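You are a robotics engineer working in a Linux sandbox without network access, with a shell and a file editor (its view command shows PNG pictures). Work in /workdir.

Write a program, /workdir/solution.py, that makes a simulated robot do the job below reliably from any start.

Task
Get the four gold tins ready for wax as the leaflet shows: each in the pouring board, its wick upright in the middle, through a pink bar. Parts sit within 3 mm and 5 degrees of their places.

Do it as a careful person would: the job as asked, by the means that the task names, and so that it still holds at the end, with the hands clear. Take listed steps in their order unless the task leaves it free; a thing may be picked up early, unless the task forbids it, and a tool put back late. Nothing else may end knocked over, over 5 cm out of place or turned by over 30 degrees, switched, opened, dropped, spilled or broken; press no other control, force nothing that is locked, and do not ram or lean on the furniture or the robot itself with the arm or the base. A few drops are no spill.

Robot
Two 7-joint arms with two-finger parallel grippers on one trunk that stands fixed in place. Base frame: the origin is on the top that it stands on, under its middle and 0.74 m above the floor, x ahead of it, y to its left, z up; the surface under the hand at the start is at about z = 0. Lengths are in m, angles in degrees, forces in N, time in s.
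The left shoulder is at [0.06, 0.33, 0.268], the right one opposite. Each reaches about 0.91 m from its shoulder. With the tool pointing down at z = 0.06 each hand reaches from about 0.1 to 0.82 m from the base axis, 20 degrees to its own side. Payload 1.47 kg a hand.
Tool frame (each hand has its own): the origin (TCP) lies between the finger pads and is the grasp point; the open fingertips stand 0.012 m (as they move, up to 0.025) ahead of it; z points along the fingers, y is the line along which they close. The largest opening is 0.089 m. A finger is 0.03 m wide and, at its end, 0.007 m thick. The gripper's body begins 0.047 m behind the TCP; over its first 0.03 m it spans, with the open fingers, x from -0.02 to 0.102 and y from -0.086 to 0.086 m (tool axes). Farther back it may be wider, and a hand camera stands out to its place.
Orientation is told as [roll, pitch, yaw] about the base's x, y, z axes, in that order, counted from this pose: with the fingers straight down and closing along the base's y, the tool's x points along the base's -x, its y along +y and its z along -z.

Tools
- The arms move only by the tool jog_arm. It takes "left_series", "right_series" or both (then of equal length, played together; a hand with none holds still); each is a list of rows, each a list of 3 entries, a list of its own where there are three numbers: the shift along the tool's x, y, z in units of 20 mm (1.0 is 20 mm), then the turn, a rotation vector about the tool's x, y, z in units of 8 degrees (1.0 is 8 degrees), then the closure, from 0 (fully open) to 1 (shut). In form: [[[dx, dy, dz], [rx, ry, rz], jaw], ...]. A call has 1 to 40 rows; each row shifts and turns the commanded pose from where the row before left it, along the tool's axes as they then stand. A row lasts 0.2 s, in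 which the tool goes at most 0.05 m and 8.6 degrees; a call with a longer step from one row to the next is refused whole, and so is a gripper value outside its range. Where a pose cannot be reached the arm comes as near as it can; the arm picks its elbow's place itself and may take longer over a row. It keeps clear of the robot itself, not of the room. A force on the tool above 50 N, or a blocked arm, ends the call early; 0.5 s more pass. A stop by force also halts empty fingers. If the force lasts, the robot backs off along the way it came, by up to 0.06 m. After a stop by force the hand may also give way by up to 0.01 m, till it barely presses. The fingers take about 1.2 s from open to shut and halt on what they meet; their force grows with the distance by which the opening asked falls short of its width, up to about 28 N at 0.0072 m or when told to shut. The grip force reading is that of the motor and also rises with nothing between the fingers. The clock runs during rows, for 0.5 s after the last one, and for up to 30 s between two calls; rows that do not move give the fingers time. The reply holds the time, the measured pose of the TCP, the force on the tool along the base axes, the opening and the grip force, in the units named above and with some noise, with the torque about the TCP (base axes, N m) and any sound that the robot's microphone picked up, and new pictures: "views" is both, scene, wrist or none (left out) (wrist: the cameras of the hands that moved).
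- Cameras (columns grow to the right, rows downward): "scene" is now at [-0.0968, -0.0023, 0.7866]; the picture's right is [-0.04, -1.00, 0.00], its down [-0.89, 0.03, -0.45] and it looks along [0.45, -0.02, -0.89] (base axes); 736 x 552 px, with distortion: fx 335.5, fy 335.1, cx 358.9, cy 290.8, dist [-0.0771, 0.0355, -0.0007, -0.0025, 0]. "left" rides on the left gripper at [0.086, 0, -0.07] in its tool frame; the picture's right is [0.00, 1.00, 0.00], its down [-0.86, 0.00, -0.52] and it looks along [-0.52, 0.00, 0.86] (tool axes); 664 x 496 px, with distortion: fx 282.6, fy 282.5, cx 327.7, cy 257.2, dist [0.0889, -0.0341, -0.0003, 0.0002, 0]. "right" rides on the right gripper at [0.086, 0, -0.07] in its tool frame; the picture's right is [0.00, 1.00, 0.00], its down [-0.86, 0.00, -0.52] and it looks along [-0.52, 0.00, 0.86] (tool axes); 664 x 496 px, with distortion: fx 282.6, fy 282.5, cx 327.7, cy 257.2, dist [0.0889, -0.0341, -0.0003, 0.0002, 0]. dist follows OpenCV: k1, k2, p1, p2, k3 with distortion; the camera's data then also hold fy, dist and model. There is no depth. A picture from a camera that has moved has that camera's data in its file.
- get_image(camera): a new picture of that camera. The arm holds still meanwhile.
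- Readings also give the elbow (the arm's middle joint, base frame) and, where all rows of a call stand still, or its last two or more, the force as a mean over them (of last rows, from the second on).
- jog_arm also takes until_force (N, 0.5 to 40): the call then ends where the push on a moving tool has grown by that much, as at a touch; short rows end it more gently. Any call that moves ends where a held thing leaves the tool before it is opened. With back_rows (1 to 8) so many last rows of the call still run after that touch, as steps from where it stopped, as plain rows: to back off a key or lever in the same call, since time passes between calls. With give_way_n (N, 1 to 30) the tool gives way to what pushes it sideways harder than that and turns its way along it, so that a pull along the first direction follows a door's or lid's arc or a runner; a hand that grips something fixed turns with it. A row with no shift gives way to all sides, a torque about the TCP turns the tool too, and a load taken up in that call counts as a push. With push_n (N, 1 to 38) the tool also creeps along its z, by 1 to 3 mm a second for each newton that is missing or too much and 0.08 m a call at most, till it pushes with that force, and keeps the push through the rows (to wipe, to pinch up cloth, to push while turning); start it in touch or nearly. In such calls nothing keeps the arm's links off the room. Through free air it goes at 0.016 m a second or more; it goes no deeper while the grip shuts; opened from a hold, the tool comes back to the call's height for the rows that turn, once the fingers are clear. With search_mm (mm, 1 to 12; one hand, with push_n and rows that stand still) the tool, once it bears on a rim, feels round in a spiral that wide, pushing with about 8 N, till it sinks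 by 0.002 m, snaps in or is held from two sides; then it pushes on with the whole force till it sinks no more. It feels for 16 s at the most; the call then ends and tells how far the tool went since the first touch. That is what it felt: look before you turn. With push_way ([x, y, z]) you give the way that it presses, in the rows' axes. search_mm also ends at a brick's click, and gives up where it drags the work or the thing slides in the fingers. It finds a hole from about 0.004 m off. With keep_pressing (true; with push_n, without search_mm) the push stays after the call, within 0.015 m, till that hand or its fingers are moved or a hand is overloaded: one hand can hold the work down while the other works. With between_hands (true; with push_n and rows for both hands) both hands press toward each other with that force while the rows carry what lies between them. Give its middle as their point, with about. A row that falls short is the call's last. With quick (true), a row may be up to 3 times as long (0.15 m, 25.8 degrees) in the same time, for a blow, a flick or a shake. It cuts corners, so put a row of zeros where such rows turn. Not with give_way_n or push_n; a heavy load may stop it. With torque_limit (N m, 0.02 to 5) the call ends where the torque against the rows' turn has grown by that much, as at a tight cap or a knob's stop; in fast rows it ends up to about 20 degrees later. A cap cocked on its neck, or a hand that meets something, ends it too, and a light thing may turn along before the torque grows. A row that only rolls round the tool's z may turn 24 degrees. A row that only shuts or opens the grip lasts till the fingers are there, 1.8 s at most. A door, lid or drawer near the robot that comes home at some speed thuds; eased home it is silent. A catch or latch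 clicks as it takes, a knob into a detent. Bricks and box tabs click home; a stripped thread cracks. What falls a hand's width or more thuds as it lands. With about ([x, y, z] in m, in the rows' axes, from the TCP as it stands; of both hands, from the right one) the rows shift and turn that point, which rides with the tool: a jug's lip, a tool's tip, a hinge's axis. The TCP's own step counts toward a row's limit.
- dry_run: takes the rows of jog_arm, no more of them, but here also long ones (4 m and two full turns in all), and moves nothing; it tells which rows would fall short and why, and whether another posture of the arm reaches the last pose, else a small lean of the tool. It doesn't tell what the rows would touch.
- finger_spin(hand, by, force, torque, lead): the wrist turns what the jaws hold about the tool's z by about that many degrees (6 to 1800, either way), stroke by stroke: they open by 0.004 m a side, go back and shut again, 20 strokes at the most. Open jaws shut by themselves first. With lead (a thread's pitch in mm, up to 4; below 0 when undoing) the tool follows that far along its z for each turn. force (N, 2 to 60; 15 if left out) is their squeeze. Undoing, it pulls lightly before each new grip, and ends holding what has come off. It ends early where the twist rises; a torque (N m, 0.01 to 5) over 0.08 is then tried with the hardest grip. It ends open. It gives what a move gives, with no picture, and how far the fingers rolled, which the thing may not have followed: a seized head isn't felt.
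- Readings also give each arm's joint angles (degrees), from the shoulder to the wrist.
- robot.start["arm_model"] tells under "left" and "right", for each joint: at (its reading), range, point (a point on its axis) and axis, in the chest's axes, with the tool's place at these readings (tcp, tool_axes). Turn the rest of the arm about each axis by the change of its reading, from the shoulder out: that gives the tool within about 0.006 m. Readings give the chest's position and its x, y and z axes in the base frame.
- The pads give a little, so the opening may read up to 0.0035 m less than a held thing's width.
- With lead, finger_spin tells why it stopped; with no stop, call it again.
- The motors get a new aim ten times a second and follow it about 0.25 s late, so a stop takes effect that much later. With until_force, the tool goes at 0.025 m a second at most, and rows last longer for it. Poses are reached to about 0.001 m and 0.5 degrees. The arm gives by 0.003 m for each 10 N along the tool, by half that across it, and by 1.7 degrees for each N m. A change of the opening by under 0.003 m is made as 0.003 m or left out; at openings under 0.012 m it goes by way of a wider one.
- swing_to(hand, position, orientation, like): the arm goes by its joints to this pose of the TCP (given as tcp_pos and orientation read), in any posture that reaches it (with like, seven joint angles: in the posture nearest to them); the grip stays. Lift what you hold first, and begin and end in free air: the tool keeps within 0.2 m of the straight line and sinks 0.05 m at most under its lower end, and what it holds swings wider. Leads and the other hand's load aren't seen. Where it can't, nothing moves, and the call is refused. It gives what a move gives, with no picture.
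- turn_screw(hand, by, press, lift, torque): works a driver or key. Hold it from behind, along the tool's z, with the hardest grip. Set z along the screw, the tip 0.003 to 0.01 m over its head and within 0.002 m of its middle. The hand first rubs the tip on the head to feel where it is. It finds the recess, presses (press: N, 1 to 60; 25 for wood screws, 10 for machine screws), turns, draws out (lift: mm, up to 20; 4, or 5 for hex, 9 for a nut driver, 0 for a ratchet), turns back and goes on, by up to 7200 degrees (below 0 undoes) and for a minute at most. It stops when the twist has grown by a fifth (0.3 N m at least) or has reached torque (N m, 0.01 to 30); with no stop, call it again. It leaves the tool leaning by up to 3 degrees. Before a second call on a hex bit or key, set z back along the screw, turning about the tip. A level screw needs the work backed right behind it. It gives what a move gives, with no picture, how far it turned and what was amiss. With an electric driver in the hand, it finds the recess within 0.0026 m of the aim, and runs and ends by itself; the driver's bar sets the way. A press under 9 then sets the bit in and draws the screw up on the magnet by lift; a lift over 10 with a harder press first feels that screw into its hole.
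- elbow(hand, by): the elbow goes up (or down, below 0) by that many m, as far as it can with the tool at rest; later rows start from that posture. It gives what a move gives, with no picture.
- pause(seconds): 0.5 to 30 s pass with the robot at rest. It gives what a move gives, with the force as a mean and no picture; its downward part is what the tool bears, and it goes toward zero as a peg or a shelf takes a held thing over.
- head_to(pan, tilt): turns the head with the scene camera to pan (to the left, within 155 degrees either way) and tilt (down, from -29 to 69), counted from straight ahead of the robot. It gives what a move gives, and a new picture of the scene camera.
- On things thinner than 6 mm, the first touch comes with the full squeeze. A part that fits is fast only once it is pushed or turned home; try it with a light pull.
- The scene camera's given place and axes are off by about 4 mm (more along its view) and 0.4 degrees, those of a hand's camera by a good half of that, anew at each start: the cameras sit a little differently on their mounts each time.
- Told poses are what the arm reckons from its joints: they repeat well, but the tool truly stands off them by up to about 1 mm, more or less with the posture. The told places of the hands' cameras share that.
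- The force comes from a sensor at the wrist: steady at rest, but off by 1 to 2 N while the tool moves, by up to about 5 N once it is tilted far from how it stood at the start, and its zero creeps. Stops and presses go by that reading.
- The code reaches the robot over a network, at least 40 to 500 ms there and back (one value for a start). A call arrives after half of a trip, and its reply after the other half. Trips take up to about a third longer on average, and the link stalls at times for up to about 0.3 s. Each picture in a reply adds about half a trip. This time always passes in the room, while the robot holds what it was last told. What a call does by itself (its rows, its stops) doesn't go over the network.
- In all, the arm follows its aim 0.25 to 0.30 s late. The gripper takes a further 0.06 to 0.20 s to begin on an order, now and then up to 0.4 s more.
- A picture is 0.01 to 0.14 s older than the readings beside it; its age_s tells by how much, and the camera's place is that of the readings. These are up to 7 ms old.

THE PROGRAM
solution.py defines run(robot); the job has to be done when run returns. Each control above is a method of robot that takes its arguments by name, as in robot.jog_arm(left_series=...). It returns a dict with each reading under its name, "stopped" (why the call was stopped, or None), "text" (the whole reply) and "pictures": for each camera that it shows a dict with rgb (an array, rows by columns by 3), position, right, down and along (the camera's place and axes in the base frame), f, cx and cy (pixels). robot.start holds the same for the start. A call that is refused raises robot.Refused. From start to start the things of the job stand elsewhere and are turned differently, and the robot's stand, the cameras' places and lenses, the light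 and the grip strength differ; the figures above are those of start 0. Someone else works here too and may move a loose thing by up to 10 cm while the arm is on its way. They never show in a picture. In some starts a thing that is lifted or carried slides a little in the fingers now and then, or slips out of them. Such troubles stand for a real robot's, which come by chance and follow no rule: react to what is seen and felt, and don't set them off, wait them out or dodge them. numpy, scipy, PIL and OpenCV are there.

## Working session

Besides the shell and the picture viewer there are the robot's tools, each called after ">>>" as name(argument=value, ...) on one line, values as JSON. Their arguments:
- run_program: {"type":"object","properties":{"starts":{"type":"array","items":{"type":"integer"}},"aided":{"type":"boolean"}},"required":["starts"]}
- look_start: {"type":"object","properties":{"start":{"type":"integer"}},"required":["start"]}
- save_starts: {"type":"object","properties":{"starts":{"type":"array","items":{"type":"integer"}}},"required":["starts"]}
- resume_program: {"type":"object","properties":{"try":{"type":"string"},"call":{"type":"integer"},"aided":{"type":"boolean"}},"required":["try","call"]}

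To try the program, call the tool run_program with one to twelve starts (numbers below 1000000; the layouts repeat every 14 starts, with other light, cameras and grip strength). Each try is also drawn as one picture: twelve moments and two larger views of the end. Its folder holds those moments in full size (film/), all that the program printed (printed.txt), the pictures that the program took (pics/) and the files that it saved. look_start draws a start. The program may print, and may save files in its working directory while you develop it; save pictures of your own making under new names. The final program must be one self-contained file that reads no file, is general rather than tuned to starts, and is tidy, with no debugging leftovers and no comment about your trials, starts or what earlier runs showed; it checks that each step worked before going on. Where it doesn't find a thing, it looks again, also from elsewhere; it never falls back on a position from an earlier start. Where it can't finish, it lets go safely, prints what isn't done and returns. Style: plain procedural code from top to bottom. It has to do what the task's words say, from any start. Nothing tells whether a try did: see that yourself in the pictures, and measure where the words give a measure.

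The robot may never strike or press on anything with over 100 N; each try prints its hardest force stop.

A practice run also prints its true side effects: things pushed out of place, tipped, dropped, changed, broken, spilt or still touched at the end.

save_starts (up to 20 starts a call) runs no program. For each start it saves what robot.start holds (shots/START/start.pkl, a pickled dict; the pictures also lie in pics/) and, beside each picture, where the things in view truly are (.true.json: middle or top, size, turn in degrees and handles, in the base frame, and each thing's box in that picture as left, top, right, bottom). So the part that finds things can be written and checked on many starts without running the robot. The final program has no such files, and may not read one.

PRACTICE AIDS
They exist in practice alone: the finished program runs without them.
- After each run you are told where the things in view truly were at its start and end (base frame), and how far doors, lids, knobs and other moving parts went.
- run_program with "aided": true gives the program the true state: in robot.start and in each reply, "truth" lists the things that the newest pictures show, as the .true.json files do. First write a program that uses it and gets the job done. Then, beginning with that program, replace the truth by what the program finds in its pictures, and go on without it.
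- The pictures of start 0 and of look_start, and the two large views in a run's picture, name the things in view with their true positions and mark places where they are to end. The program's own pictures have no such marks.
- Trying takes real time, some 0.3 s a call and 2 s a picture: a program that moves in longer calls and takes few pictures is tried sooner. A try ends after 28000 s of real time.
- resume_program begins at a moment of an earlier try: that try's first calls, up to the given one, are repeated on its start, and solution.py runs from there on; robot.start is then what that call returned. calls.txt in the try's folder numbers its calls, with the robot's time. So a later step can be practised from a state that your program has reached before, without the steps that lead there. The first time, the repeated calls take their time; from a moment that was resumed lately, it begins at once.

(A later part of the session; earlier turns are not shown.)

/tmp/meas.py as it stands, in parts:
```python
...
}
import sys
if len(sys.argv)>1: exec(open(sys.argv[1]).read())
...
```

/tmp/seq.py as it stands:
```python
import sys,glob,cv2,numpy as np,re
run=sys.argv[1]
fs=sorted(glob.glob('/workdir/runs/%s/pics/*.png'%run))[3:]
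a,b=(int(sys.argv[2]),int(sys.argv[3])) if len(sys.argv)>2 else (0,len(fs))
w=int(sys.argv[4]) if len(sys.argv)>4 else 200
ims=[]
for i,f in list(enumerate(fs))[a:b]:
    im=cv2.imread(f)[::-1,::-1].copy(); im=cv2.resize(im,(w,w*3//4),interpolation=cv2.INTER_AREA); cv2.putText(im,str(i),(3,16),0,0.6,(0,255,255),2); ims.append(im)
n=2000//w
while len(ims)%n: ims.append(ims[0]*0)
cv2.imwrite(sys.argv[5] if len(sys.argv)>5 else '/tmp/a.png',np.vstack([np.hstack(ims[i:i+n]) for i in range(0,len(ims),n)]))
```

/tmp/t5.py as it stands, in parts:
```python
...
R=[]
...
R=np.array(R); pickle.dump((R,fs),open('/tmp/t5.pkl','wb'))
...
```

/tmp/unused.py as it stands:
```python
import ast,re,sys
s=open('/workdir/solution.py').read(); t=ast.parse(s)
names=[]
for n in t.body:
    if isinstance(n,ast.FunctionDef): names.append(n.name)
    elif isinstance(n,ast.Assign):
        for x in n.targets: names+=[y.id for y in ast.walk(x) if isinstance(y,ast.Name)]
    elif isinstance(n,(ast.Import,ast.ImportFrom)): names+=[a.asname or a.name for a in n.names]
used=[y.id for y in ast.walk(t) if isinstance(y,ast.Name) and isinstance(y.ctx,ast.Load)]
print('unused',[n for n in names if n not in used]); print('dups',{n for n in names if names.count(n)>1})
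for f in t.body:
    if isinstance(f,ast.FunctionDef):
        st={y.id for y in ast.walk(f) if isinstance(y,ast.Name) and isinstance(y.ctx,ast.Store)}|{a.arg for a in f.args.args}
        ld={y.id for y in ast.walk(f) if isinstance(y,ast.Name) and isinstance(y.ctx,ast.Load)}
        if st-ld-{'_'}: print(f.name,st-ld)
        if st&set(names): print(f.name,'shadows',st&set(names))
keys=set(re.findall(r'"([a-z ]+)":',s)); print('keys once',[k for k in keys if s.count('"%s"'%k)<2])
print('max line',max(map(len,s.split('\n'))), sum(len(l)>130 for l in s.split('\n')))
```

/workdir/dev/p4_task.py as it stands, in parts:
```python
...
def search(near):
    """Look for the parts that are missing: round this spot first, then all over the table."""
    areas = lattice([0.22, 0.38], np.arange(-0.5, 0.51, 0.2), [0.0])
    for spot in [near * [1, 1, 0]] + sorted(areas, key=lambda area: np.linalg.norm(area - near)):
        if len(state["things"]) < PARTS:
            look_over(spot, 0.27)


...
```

```bash
cd /workdir; md5sum solution.py runs/024_start98/solution.py runs/025_start121/solution.py; cat runs/025_start*/printed.txt | head
cat > /tmp/d25.py <<'EOF'
D={
110:"339 -90 -88|385 -40 293 -138 388 -135 -88|290 -42 290 -42 290 -42 -88|293 -139 385 -40 386 -40 -88|388 -137 388 -136 294 -137 92",
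111:"284 -123 -104|249 -64 227 -156 228 -157 -104|343 -89 250 -65 320 -181 -104|319 -181 343 -88 250 -65 -105|227 -157 319 -181 343 -88 76",
112:"284 -129 -96|337 -86 233 -171 232 -171 84|242 -75 242 -75 327 -182 -96|232 -171 338 -86 243 -76 -96|327 -182 327 -182 337 -86 -97",
113:"291 -86 -91|244 -38 339 -135 340 -39 -91|340 -40 340 -40 339 -135 -91|243 -133 244 -38 243 -38 -91|338 -134 242 -133 243 -133 89",
114:"343 -140 -88|390 -90 392 -186 389 -91 91|293 -94 293 -94 393 -187 -88|297 -190 389 -89 294 -93 -88|392 -186 297 -189 297 -189 -88",
115:"324 -87 -78|268 -50 382 -124 288 -144 -79|362 -31 362 -32 362 -31 -79|288 -144 268 -50 269 -49 -79|382 -124 287 -144 381 -125 -79",
116:"335 -106 -89|287 -59 289 -154 289 -154 -89|383 -58 287 -58 287 -59 -89|289 -154 383 -58 383 -57 -90|384 -153 384 -153 384 -153 91",
117:"320 -91 -93|371 -46 366 -141 371 -45 87|275 -41 371 -46 275 -41 -92|365 -142 276 -41 366 -141 -93|271 -136 271 -136 271 -137 87",
118:"335 -80 -87|284 -34 290 -130 386 -125 -86|381 -29 285 -34 381 -29 -87|290 -129 381 -30 285 -34 -87|386 -125 385 -125 290 -130 -86",
119:"284 -101 -71|222 -72 256 -162 312 -42 109|313 -41 346 -130 223 -72 -70|345 -131 313 -41 345 -131 -70|255 -162 223 -73 256 -162 110",
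120:"341 -97 -83|289 -54 301 -149 300 -149 95|384 -43 289 -54 396 -138 -83|395 -139 384 -42 384 -43 -83|300 -149 395 -138 289 -55 97",
121:"327 -84 -93|282 -33 372 -134 378 -39 -94|377 -39 378 -40 282 -33 -92|372 -134 282 -34 372 -133 -94|276 -129 276 -130 277 -129 87",
}
EOF
python /tmp/meas.py /tmp/d25.py
for s in $(seq 110 121); do echo $s $(awk '{print $4}' runs/025_start$s/calls.txt | sort | uniq -c | tr '\n' ' ') $(awk '{if($4=="get_image")n++; if($4=="pause")print "| pause after pic", n-1}' runs/025_start$s/calls.txt); done
python - <<'EOF'
import glob,cv2,numpy as np
ims=[]
for s in range(110,122):
    f=sorted(glob.glob('/workdir/runs/025_start%d/pics/*.png'%s))[-1]
    im=cv2.imread(f)[::-1,::-1].copy(); im=cv2.resize(im,(498,372),interpolation=cv2.INTER_AREA); cv2.putText(im,str(s),(5,25),0,0.8,(0,255,255),2); ims.append(im)
cv2.imwrite('/tmp/a.png',np.vstack([np.hstack(ims[i:i+4]) for i in (0,4,8)]))
EOF
```

```text
e9683891dd8455eef919e79cf9055014  solution.py
e9683891dd8455eef919e79cf9055014  runs/024_start98/solution.py
e9683891dd8455eef919e79cf9055014  runs/025_start121/solution.py
110 worst mm from pocket: tin 1.8 wick 1.8 bar 2.9 | from tin: wick 1.0 bar 2.2 | bar twist 0 deg
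111 worst mm from pocket: tin 1.5 wick 2.3 bar 2.4 | from tin: wick 1.4 bar 1.4 | bar twist 1 deg
112 worst mm from pocket: tin 1.4 wick 1.9 bar 1.7 | from tin: wick 1.0 bar 1.4 | bar twist 1 deg
113 worst mm from pocket: tin 1.2 wick 1.2 bar 1.2 | from tin: wick 1.4 bar 1.4 | bar twist 0 deg
114 worst mm from pocket: tin 0.8 wick 1.4 bar 1.0 | from tin: wick 1.4 bar 1.4 | bar twist 1 deg
115 worst mm from pocket: tin 1.4 wick 2.2 bar 2.2 | from tin: wick 1.0 bar 1.4 | bar twist 1 deg
116 worst mm from pocket: tin 1.4 wick 1.4 bar 1.4 | from tin: wick 1.0 bar 1.0 | bar twist 1 deg
117 worst mm from pocket: tin 1.5 wick 1.5 bar 1.6 | from tin: wick 1.4 bar 1.4 | bar twist 1 deg
118 worst mm from pocket: tin 1.5 wick 0.7 bar 0.8 | from tin: wick 1.0 bar 1.0 | bar twist 1 deg
119 worst mm from pocket: tin 1.3 wick 1.8 bar 2.7 | from tin: wick 1.4 bar 1.4 | bar twist 1 deg
120 worst mm from pocket: tin 1.9 wick 2.3 bar 1.7 | from tin: wick 1.0 bar 1.4 | bar twist 2 deg
121 worst mm from pocket: tin 0.7 wick 1.5 bar 1.5 | from tin: wick 1.4 bar 1.0 | bar twist 1 deg
tin 48 mean [0.35 0.15] sd [0.62 0.7 ]
wick 48 mean [0.52 0.19] sd [0.68 0.87]
bar 48 mean [0.62 0.23] sd [0.71 0.79]
110 59 dry_run 73 get_image 173 jog_arm 1 pause | pause after pic 27
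111 48 dry_run 61 get_image 151 jog_arm
112 47 dry_run 60 get_image 149 jog_arm
113 53 dry_run 69 get_image 173 jog_arm
114 54 dry_run 67 get_image 157 jog_arm
115 47 dry_run 61 get_image 150 jog_arm
116 47 dry_run 60 get_image 148 jog_arm
117 47 dry_run 60 get_image 151 jog_arm
118 52 dry_run 65 get_image 154 jog_arm
119 47 dry_run 60 get_image 148 jog_arm
120 51 dry_run 66 get_image 162 jog_arm
121 48 dry_run 63 get_image 161 jog_arm
```

View /tmp/a.png

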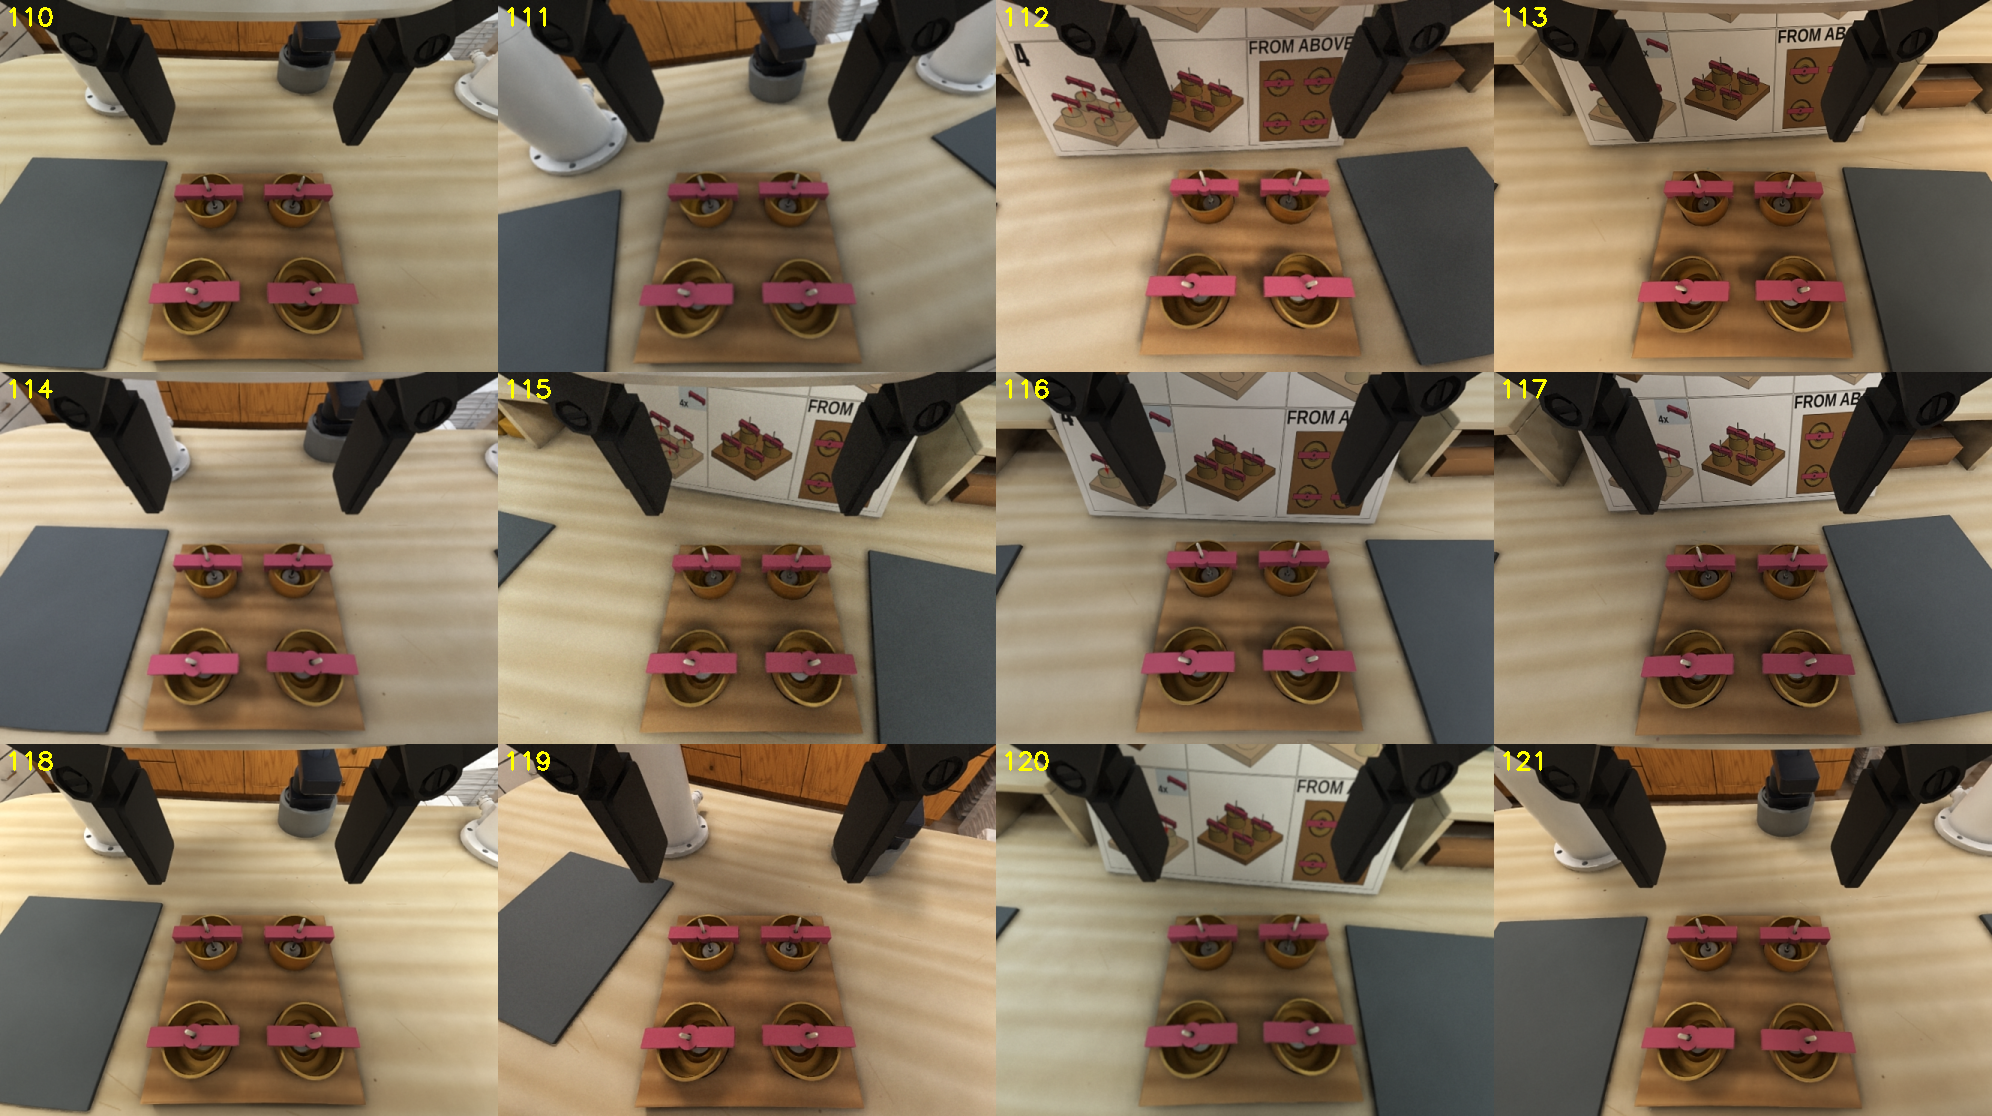

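```bash
cd /workdir; for s in 110 113 114 118 120 121; do python /tmp/seq.py 025_start$s 9 80 153 /tmp/s$s.png; done
python - <<'EOF'
import cv2,numpy as np
for f,ss in (('a',(110,113,114)),('b',(118,120,121))):
    ims=[cv2.imread('/tmp/s%d.png'%s) for s in ss]
    cv2.imwrite('/tmp/%s.png'%f,np.vstack([np.vstack([i,np.full((10,i.shape[1],3),255,np.uint8)]) for i in ims]))
EOF
```

```text
(no output)
```

View /tmp/a.png

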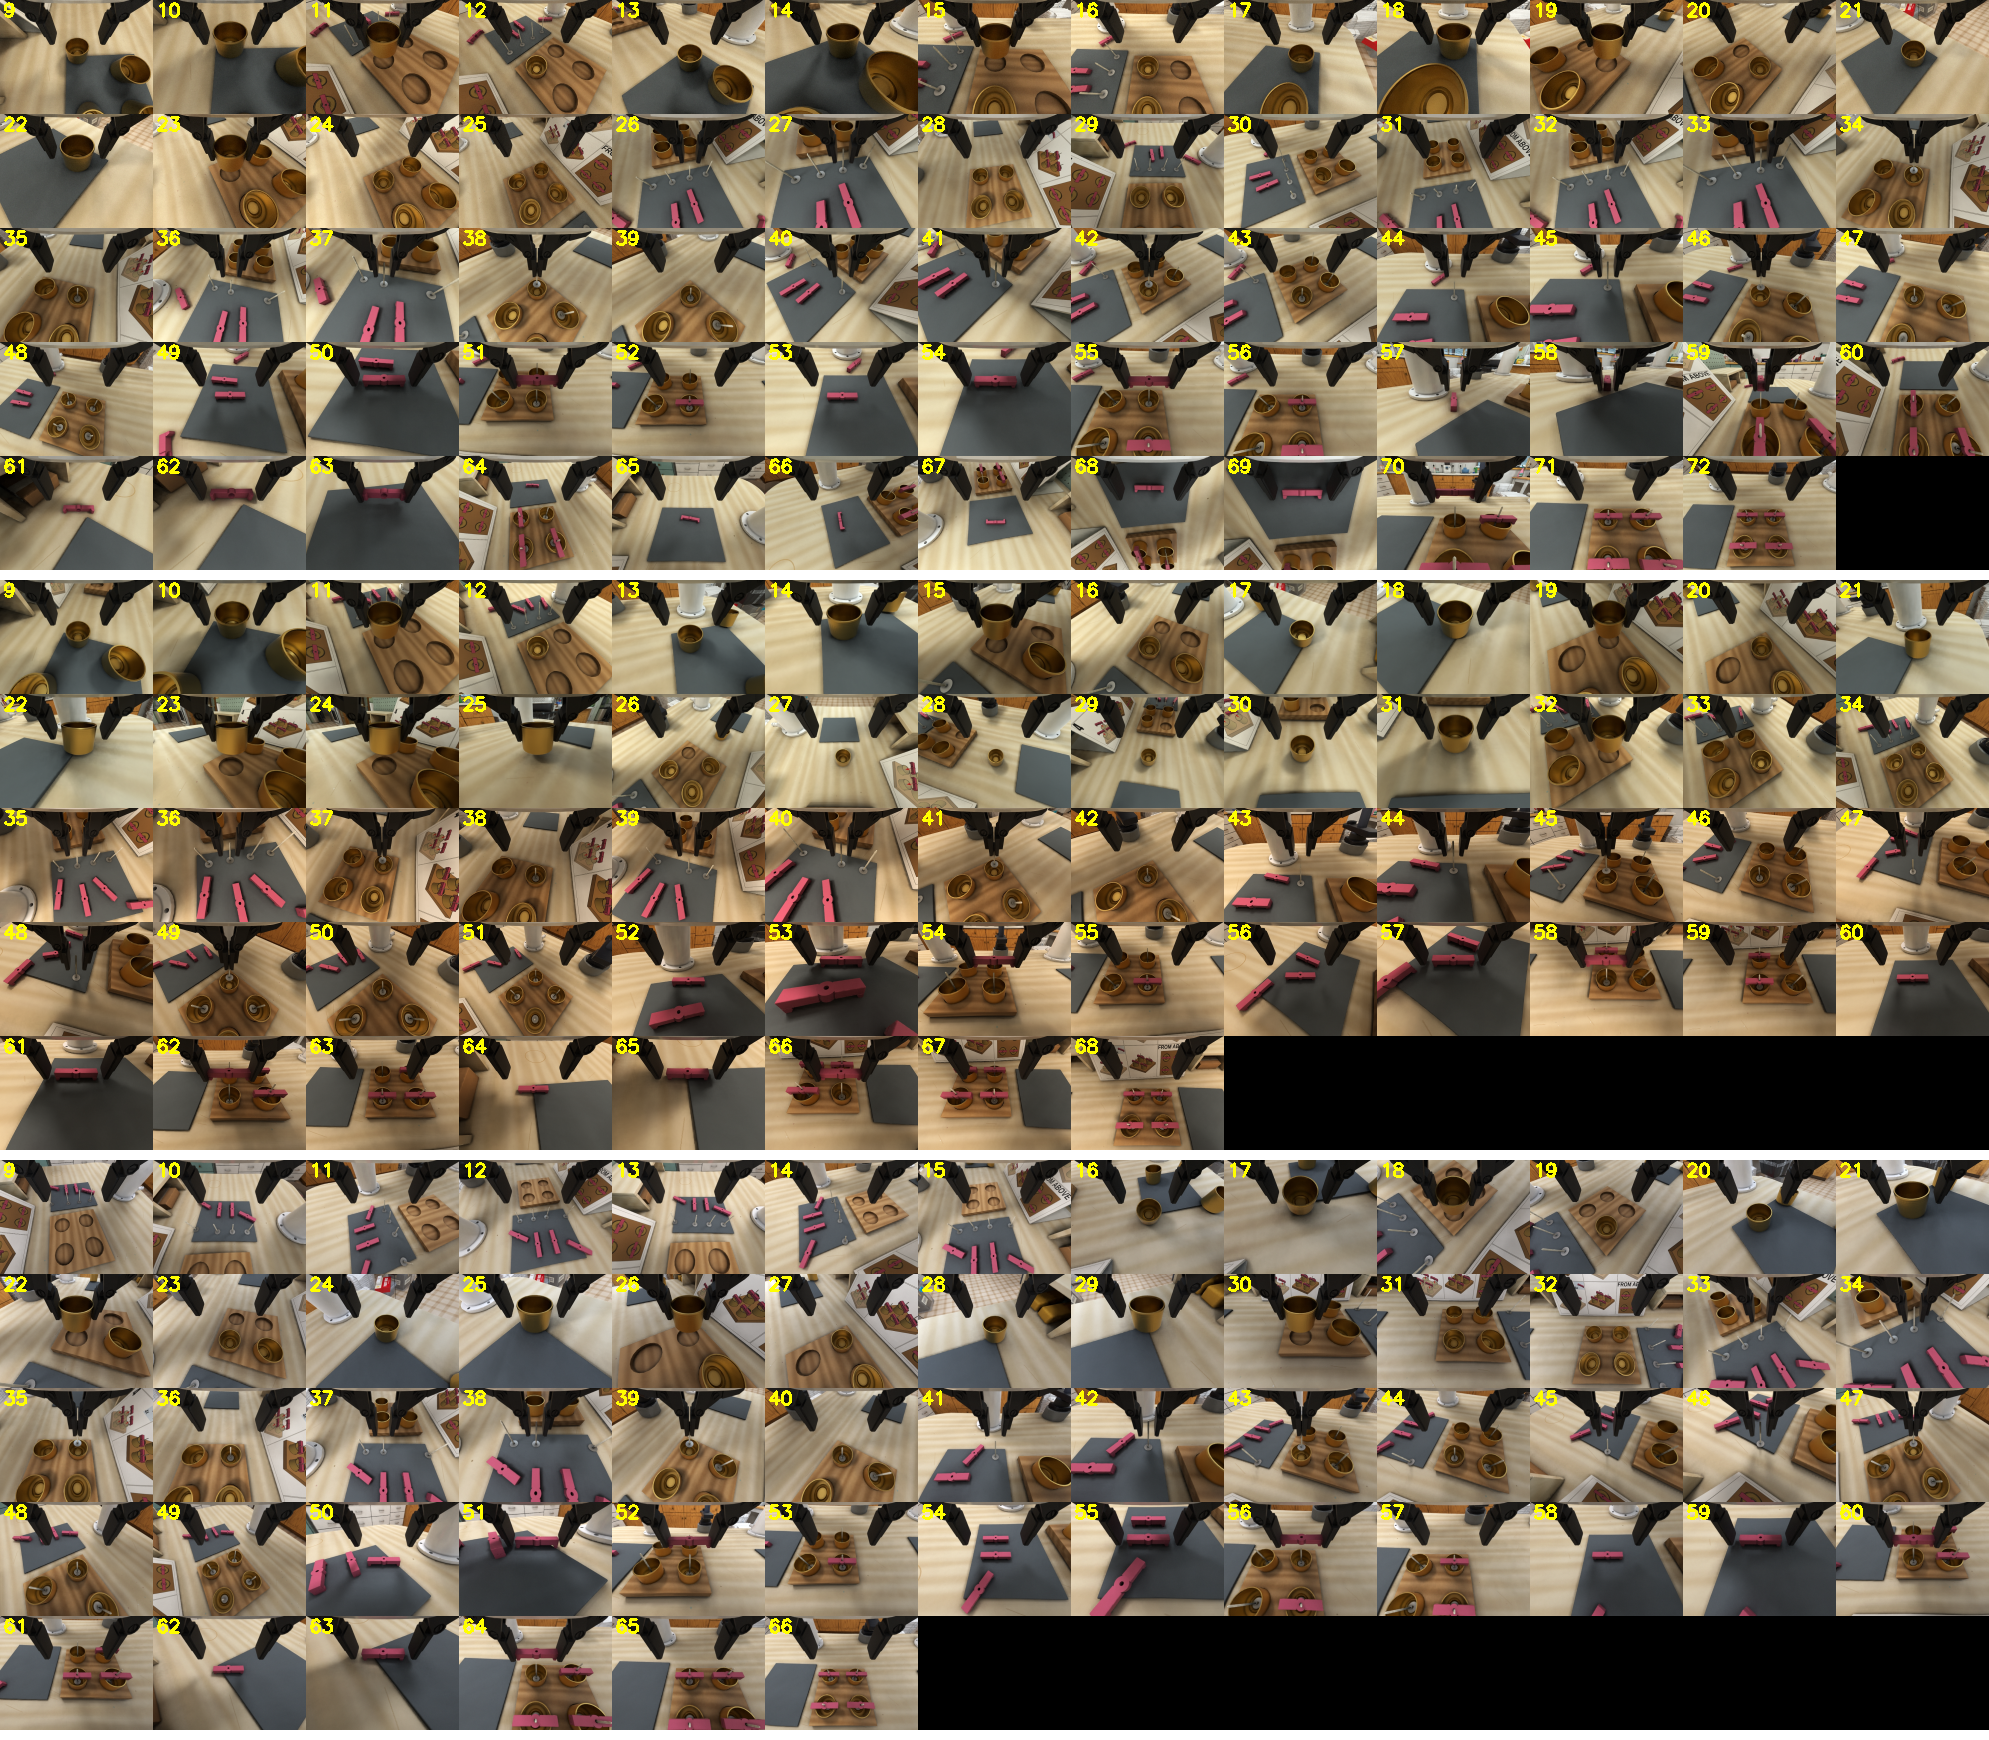

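View /tmp/b.png

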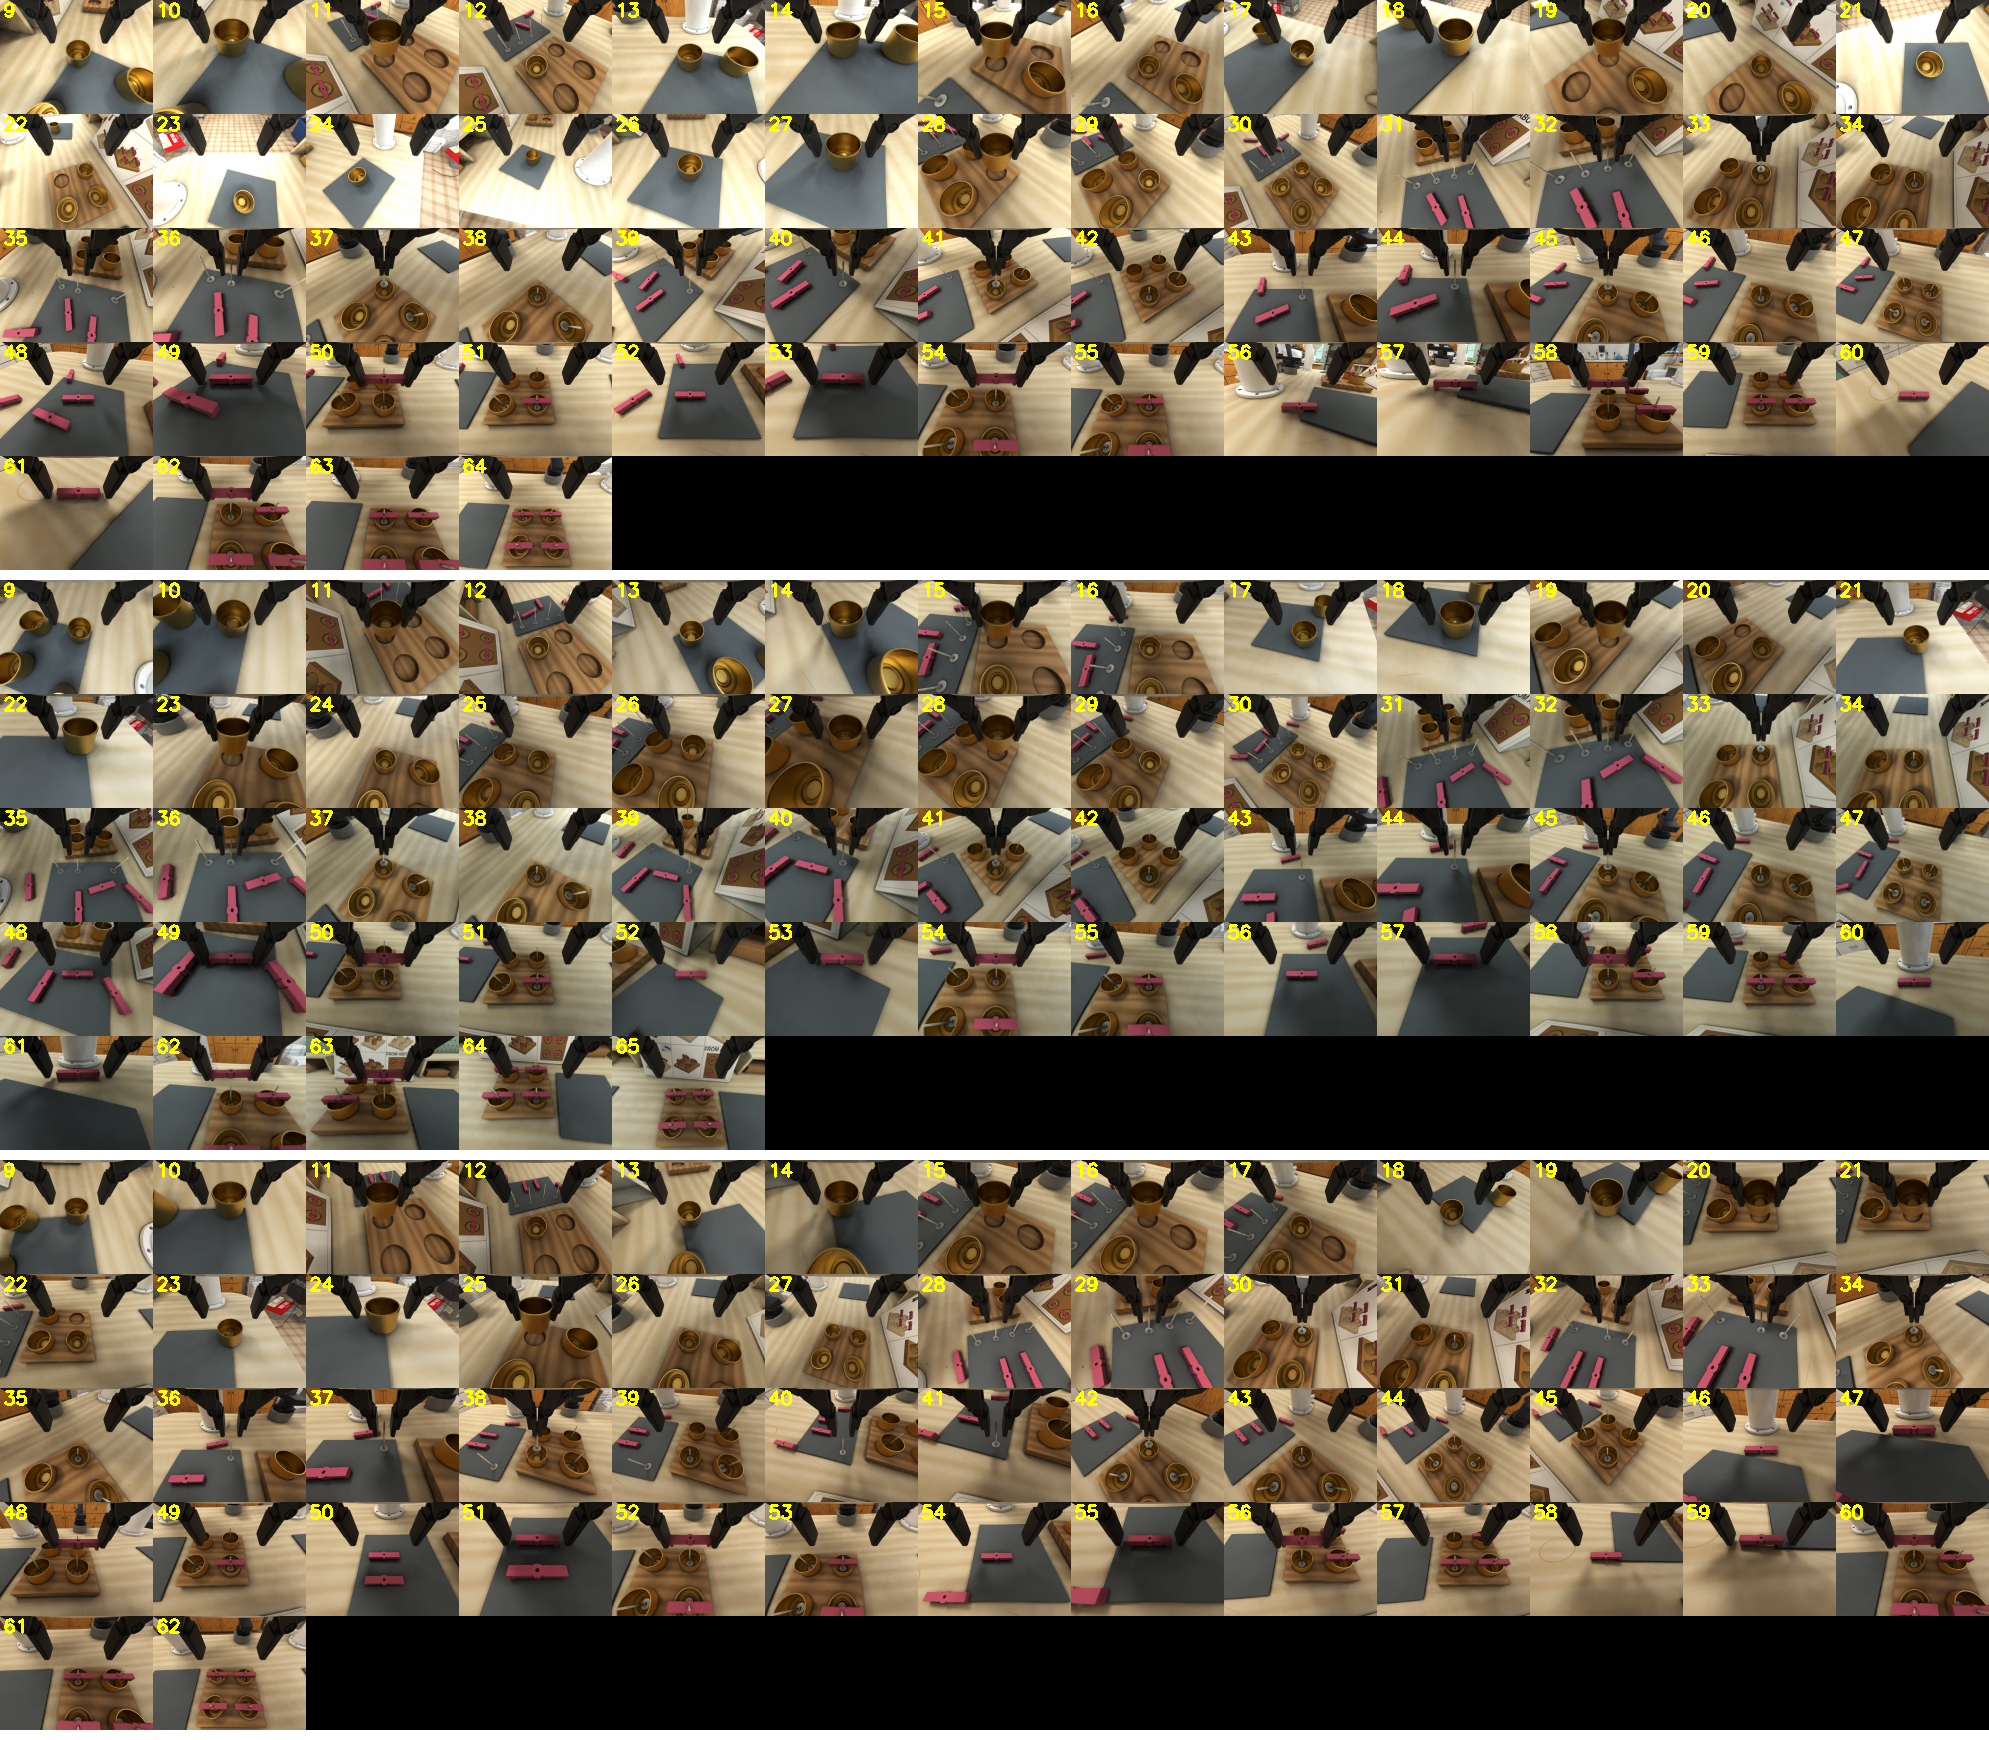

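```bash
cd /workdir; cat > /tmp/fine.py <<'EOF'
import re,glob,numpy as np,sys,io,contextlib
src=open('/tmp/meas.py').read(); exec(src[:src.index('import sys')]); D0=dict(D); exec(open('/tmp/d25.py').read()); D={**D0,**D}
est={}
for f in glob.glob('/workdir/runs/*/log.txt'):
    s=int(re.search(r'start(\d+)',f).group(1))
    r=re.findall(r'board True at .*? err \[(.*?), (.*?), .*?dyaw (\S+)',open(f).read())
    if len(r)>10: est.setdefault(s%14,[]).append(np.median(np.array(r,float),0))
fine={k:np.clip(np.median(v,0),-.5,.5) for k,v in est.items()}
print({k:(len(est[k]),fine[k].round(2).tolist()) for k in sorted(est)})
E={k:[] for k in ('tin','wick','bar')}
for s,t in D.items():
    p=[list(map(float,x.split())) for x in t.split('|')]; b=np.array(p[0])+fine[s%14]*[s!=121,1,1]; A=np.array(p[1:]); a=np.radians(b[2]); R=np.array([[np.cos(a),-np.sin(a)],[np.sin(a),np.cos(a)]])
    P=np.array([[48,48],[-48,48],[48,-48],[-48,-48]])@R.T+b[:2]; w=[]
    for k,Q in zip(E,(A[:,:2],A[:,2:4],A[:,4:6])):
        e=Q[np.linalg.norm(P[:,None]-Q[None],axis=2).argmin(1)]-P; E[k]+=list(e); w.append(np.linalg.norm(e,axis=1).max())
    print(s,np.round(w,1),end='; ')
print()
for k in E: print(k,len(E[k]),'mean',np.mean(E[k],0).round(2),'sd',np.std(E[k],0).round(2),'top',np.sort(np.linalg.norm(E[k],axis=1))[-5:].round(1))
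EOF
python /tmp/fine.py
```

```text
{0: (5, [-0.1, 0.3, -0.2]), 1: (5, [0.0, 0.0, 0.4]), 2: (3, [0.1, 0.25, 0.0]), 3: (4, [0.05, -0.12, -0.4]), 4: (5, [0.0, -0.2, -0.2]), 5: (4, [0.5, -0.1, 0.0]), 6: (7, [-0.4, 0.3, 0.4]), 7: (6, [0.05, -0.08, 0.4]), 8: (5, [0.3, 0.2, -0.2]), 9: (4, [0.05, 0.5, 0.05]), 10: (4, [0.0, 0.35, 0.2]), 11: (3, [-0.15, -0.1, -0.2]), 12: (6, [-0.15, 0.45, -0.12]), 13: (3, [0.3, -0.05, -0.25])}
98 [1.  1.7 1.8]; 99 [1.6 1.6 2.1]; 100 [1.  1.9 1.2]; 101 [1.8 2.3 1.8]; 102 [1.4 2.4 2.8]; 103 [1.7 1.6 1.1]; 104 [1.3 2.2 2.5]; 105 [0.8 0.8 1.8]; 106 [1.6 1.4 2.2]; 107 [0.5 1.1 1.4]; 108 [1.3 1.8 1.4]; 109 [1.9 2.7 1.9]; 110 [1.3 1.3 2.6]; 111 [1.3 2.  2.2]; 112 [1.  2.  1.6]; 113 [1.6 1.6 0.7]; 114 [0.7 1.2 1. ]; 115 [1.4 1.7 1.8]; 116 [1.6 1.6 1.6]; 117 [1.1 1.1 1.1]; 118 [1.5 1.7 1.3]; 119 [1.2 1.3 2.5]; 120 [1.3 2.  1.6]; 121 [1.  2.1 1.1]; 
tin 96 mean [ 0.36 -0.02] sd [0.63 0.61] top [1.6 1.6 1.7 1.8 1.9]
wick 96 mean [ 0.55 -0.04] sd [0.74 0.8 ] top [2.1 2.2 2.3 2.4 2.7]
bar 96 mean [0.67 0.15] sd [0.73 0.71] top [2.3 2.5 2.5 2.6 2.8]
```

```bash
cd /workdir; sed -n 308,760p solution.py | grep -n '"""' | cut -c1-170; python /tmp/unused.py; grep -n "print(" solution.py; md5sum solution.py
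```

```text
7:    """A picture with its camera's pose, its colour maps and the pixels that the hand hides."""
29:    """By how much each pixel is paler or cooler than its surroundings, in strips narrower than this."""
50:    """The directions in which the camera sees these pixels."""
63:    """The view with the pixels hidden that these (pose, convex solids) cover, and a margin round them."""
80:    """Which of these points the wall of a standing tin hides from the camera."""
93:    """Points (in the part's frame) on the outline of these convex solids, with their outward normals in the picture."""
117:    """Look across the outline for where the feature falls off. Rows: point, normal, found pixel, strength, clear."""
144:    """Fit `count` numbers, each about 1 at most, so that the shapes meet their edges in the pictures.
147:    shape, how many outline points there are, how many are in clear view and how many lie on an edge."""
184:    """Find how the hand's camera sits on its mount, from the open fingers in its picture."""
199:    """Shift and turn a thing, by about `play` (m, degrees) along and about these axes, onto its edges in the pictures."""
212:    """The outlines that show a part, each with the colour map that falls off across it."""
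239:    """A map of the table: the least of the pictures' values at these points, and in how many pictures they show."""
252:    """For each yaw and each cell of a map: its mean inside an oblong there, less its mean on a border round it."""
264:    """The pose of the board, warmer in colour than the table, or of a cooler mat on that side (1 left, -1 right), or None."""
282:    """The pose of the leaflet's foot, which the hands have to keep off, or None."""
297:    """Whether one of these things already is about where this part is."""
305:    """As a list of one or none, the best of the good fits from these poses that isn't one of the known things."""
312:    """Groups of poses in which a tin or a bar may rest at this spot, the likelier first, each with the match that it needs."""
321:    """Tins or bars, other than the known things, that rest on the table, a mat or the board."""
340:    """A tin or a bar, other than the known things, at any slant and height: the largest lump of its colour."""
363:    """How well a pale streak shows along each of these stems, and ends with it, in all the pictures."""
387:    """The lines of sight to both ends of the pale streaks in a picture."""
396:    """The middles and axes of the rods in the room where a segment of one picture meets a segment of another."""
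408:    """How far the tabs of such wicks would be above the table, the mat, the board or the floor of a tin."""
418:    """Feet and axes of wicks that might stand, lean or lie where the pictures show thin things."""
433:    """Wicks in these pictures other than the known things, the likeliest first."""
unused ['run']
dups set()
keys once []
max line 130 0
1038:            print(f"The {hand} arm could not swing back to its resting place.")
1517:            print("A step broke off:", repr(error))
1521:        print("The leaflet or the pouring board was not found.")
1526:            print(f"Not done: {len(empty_stations(kind))} of the 4 {kind}s are not in place.")
e9683891dd8455eef919e79cf9055014  solution.py
```

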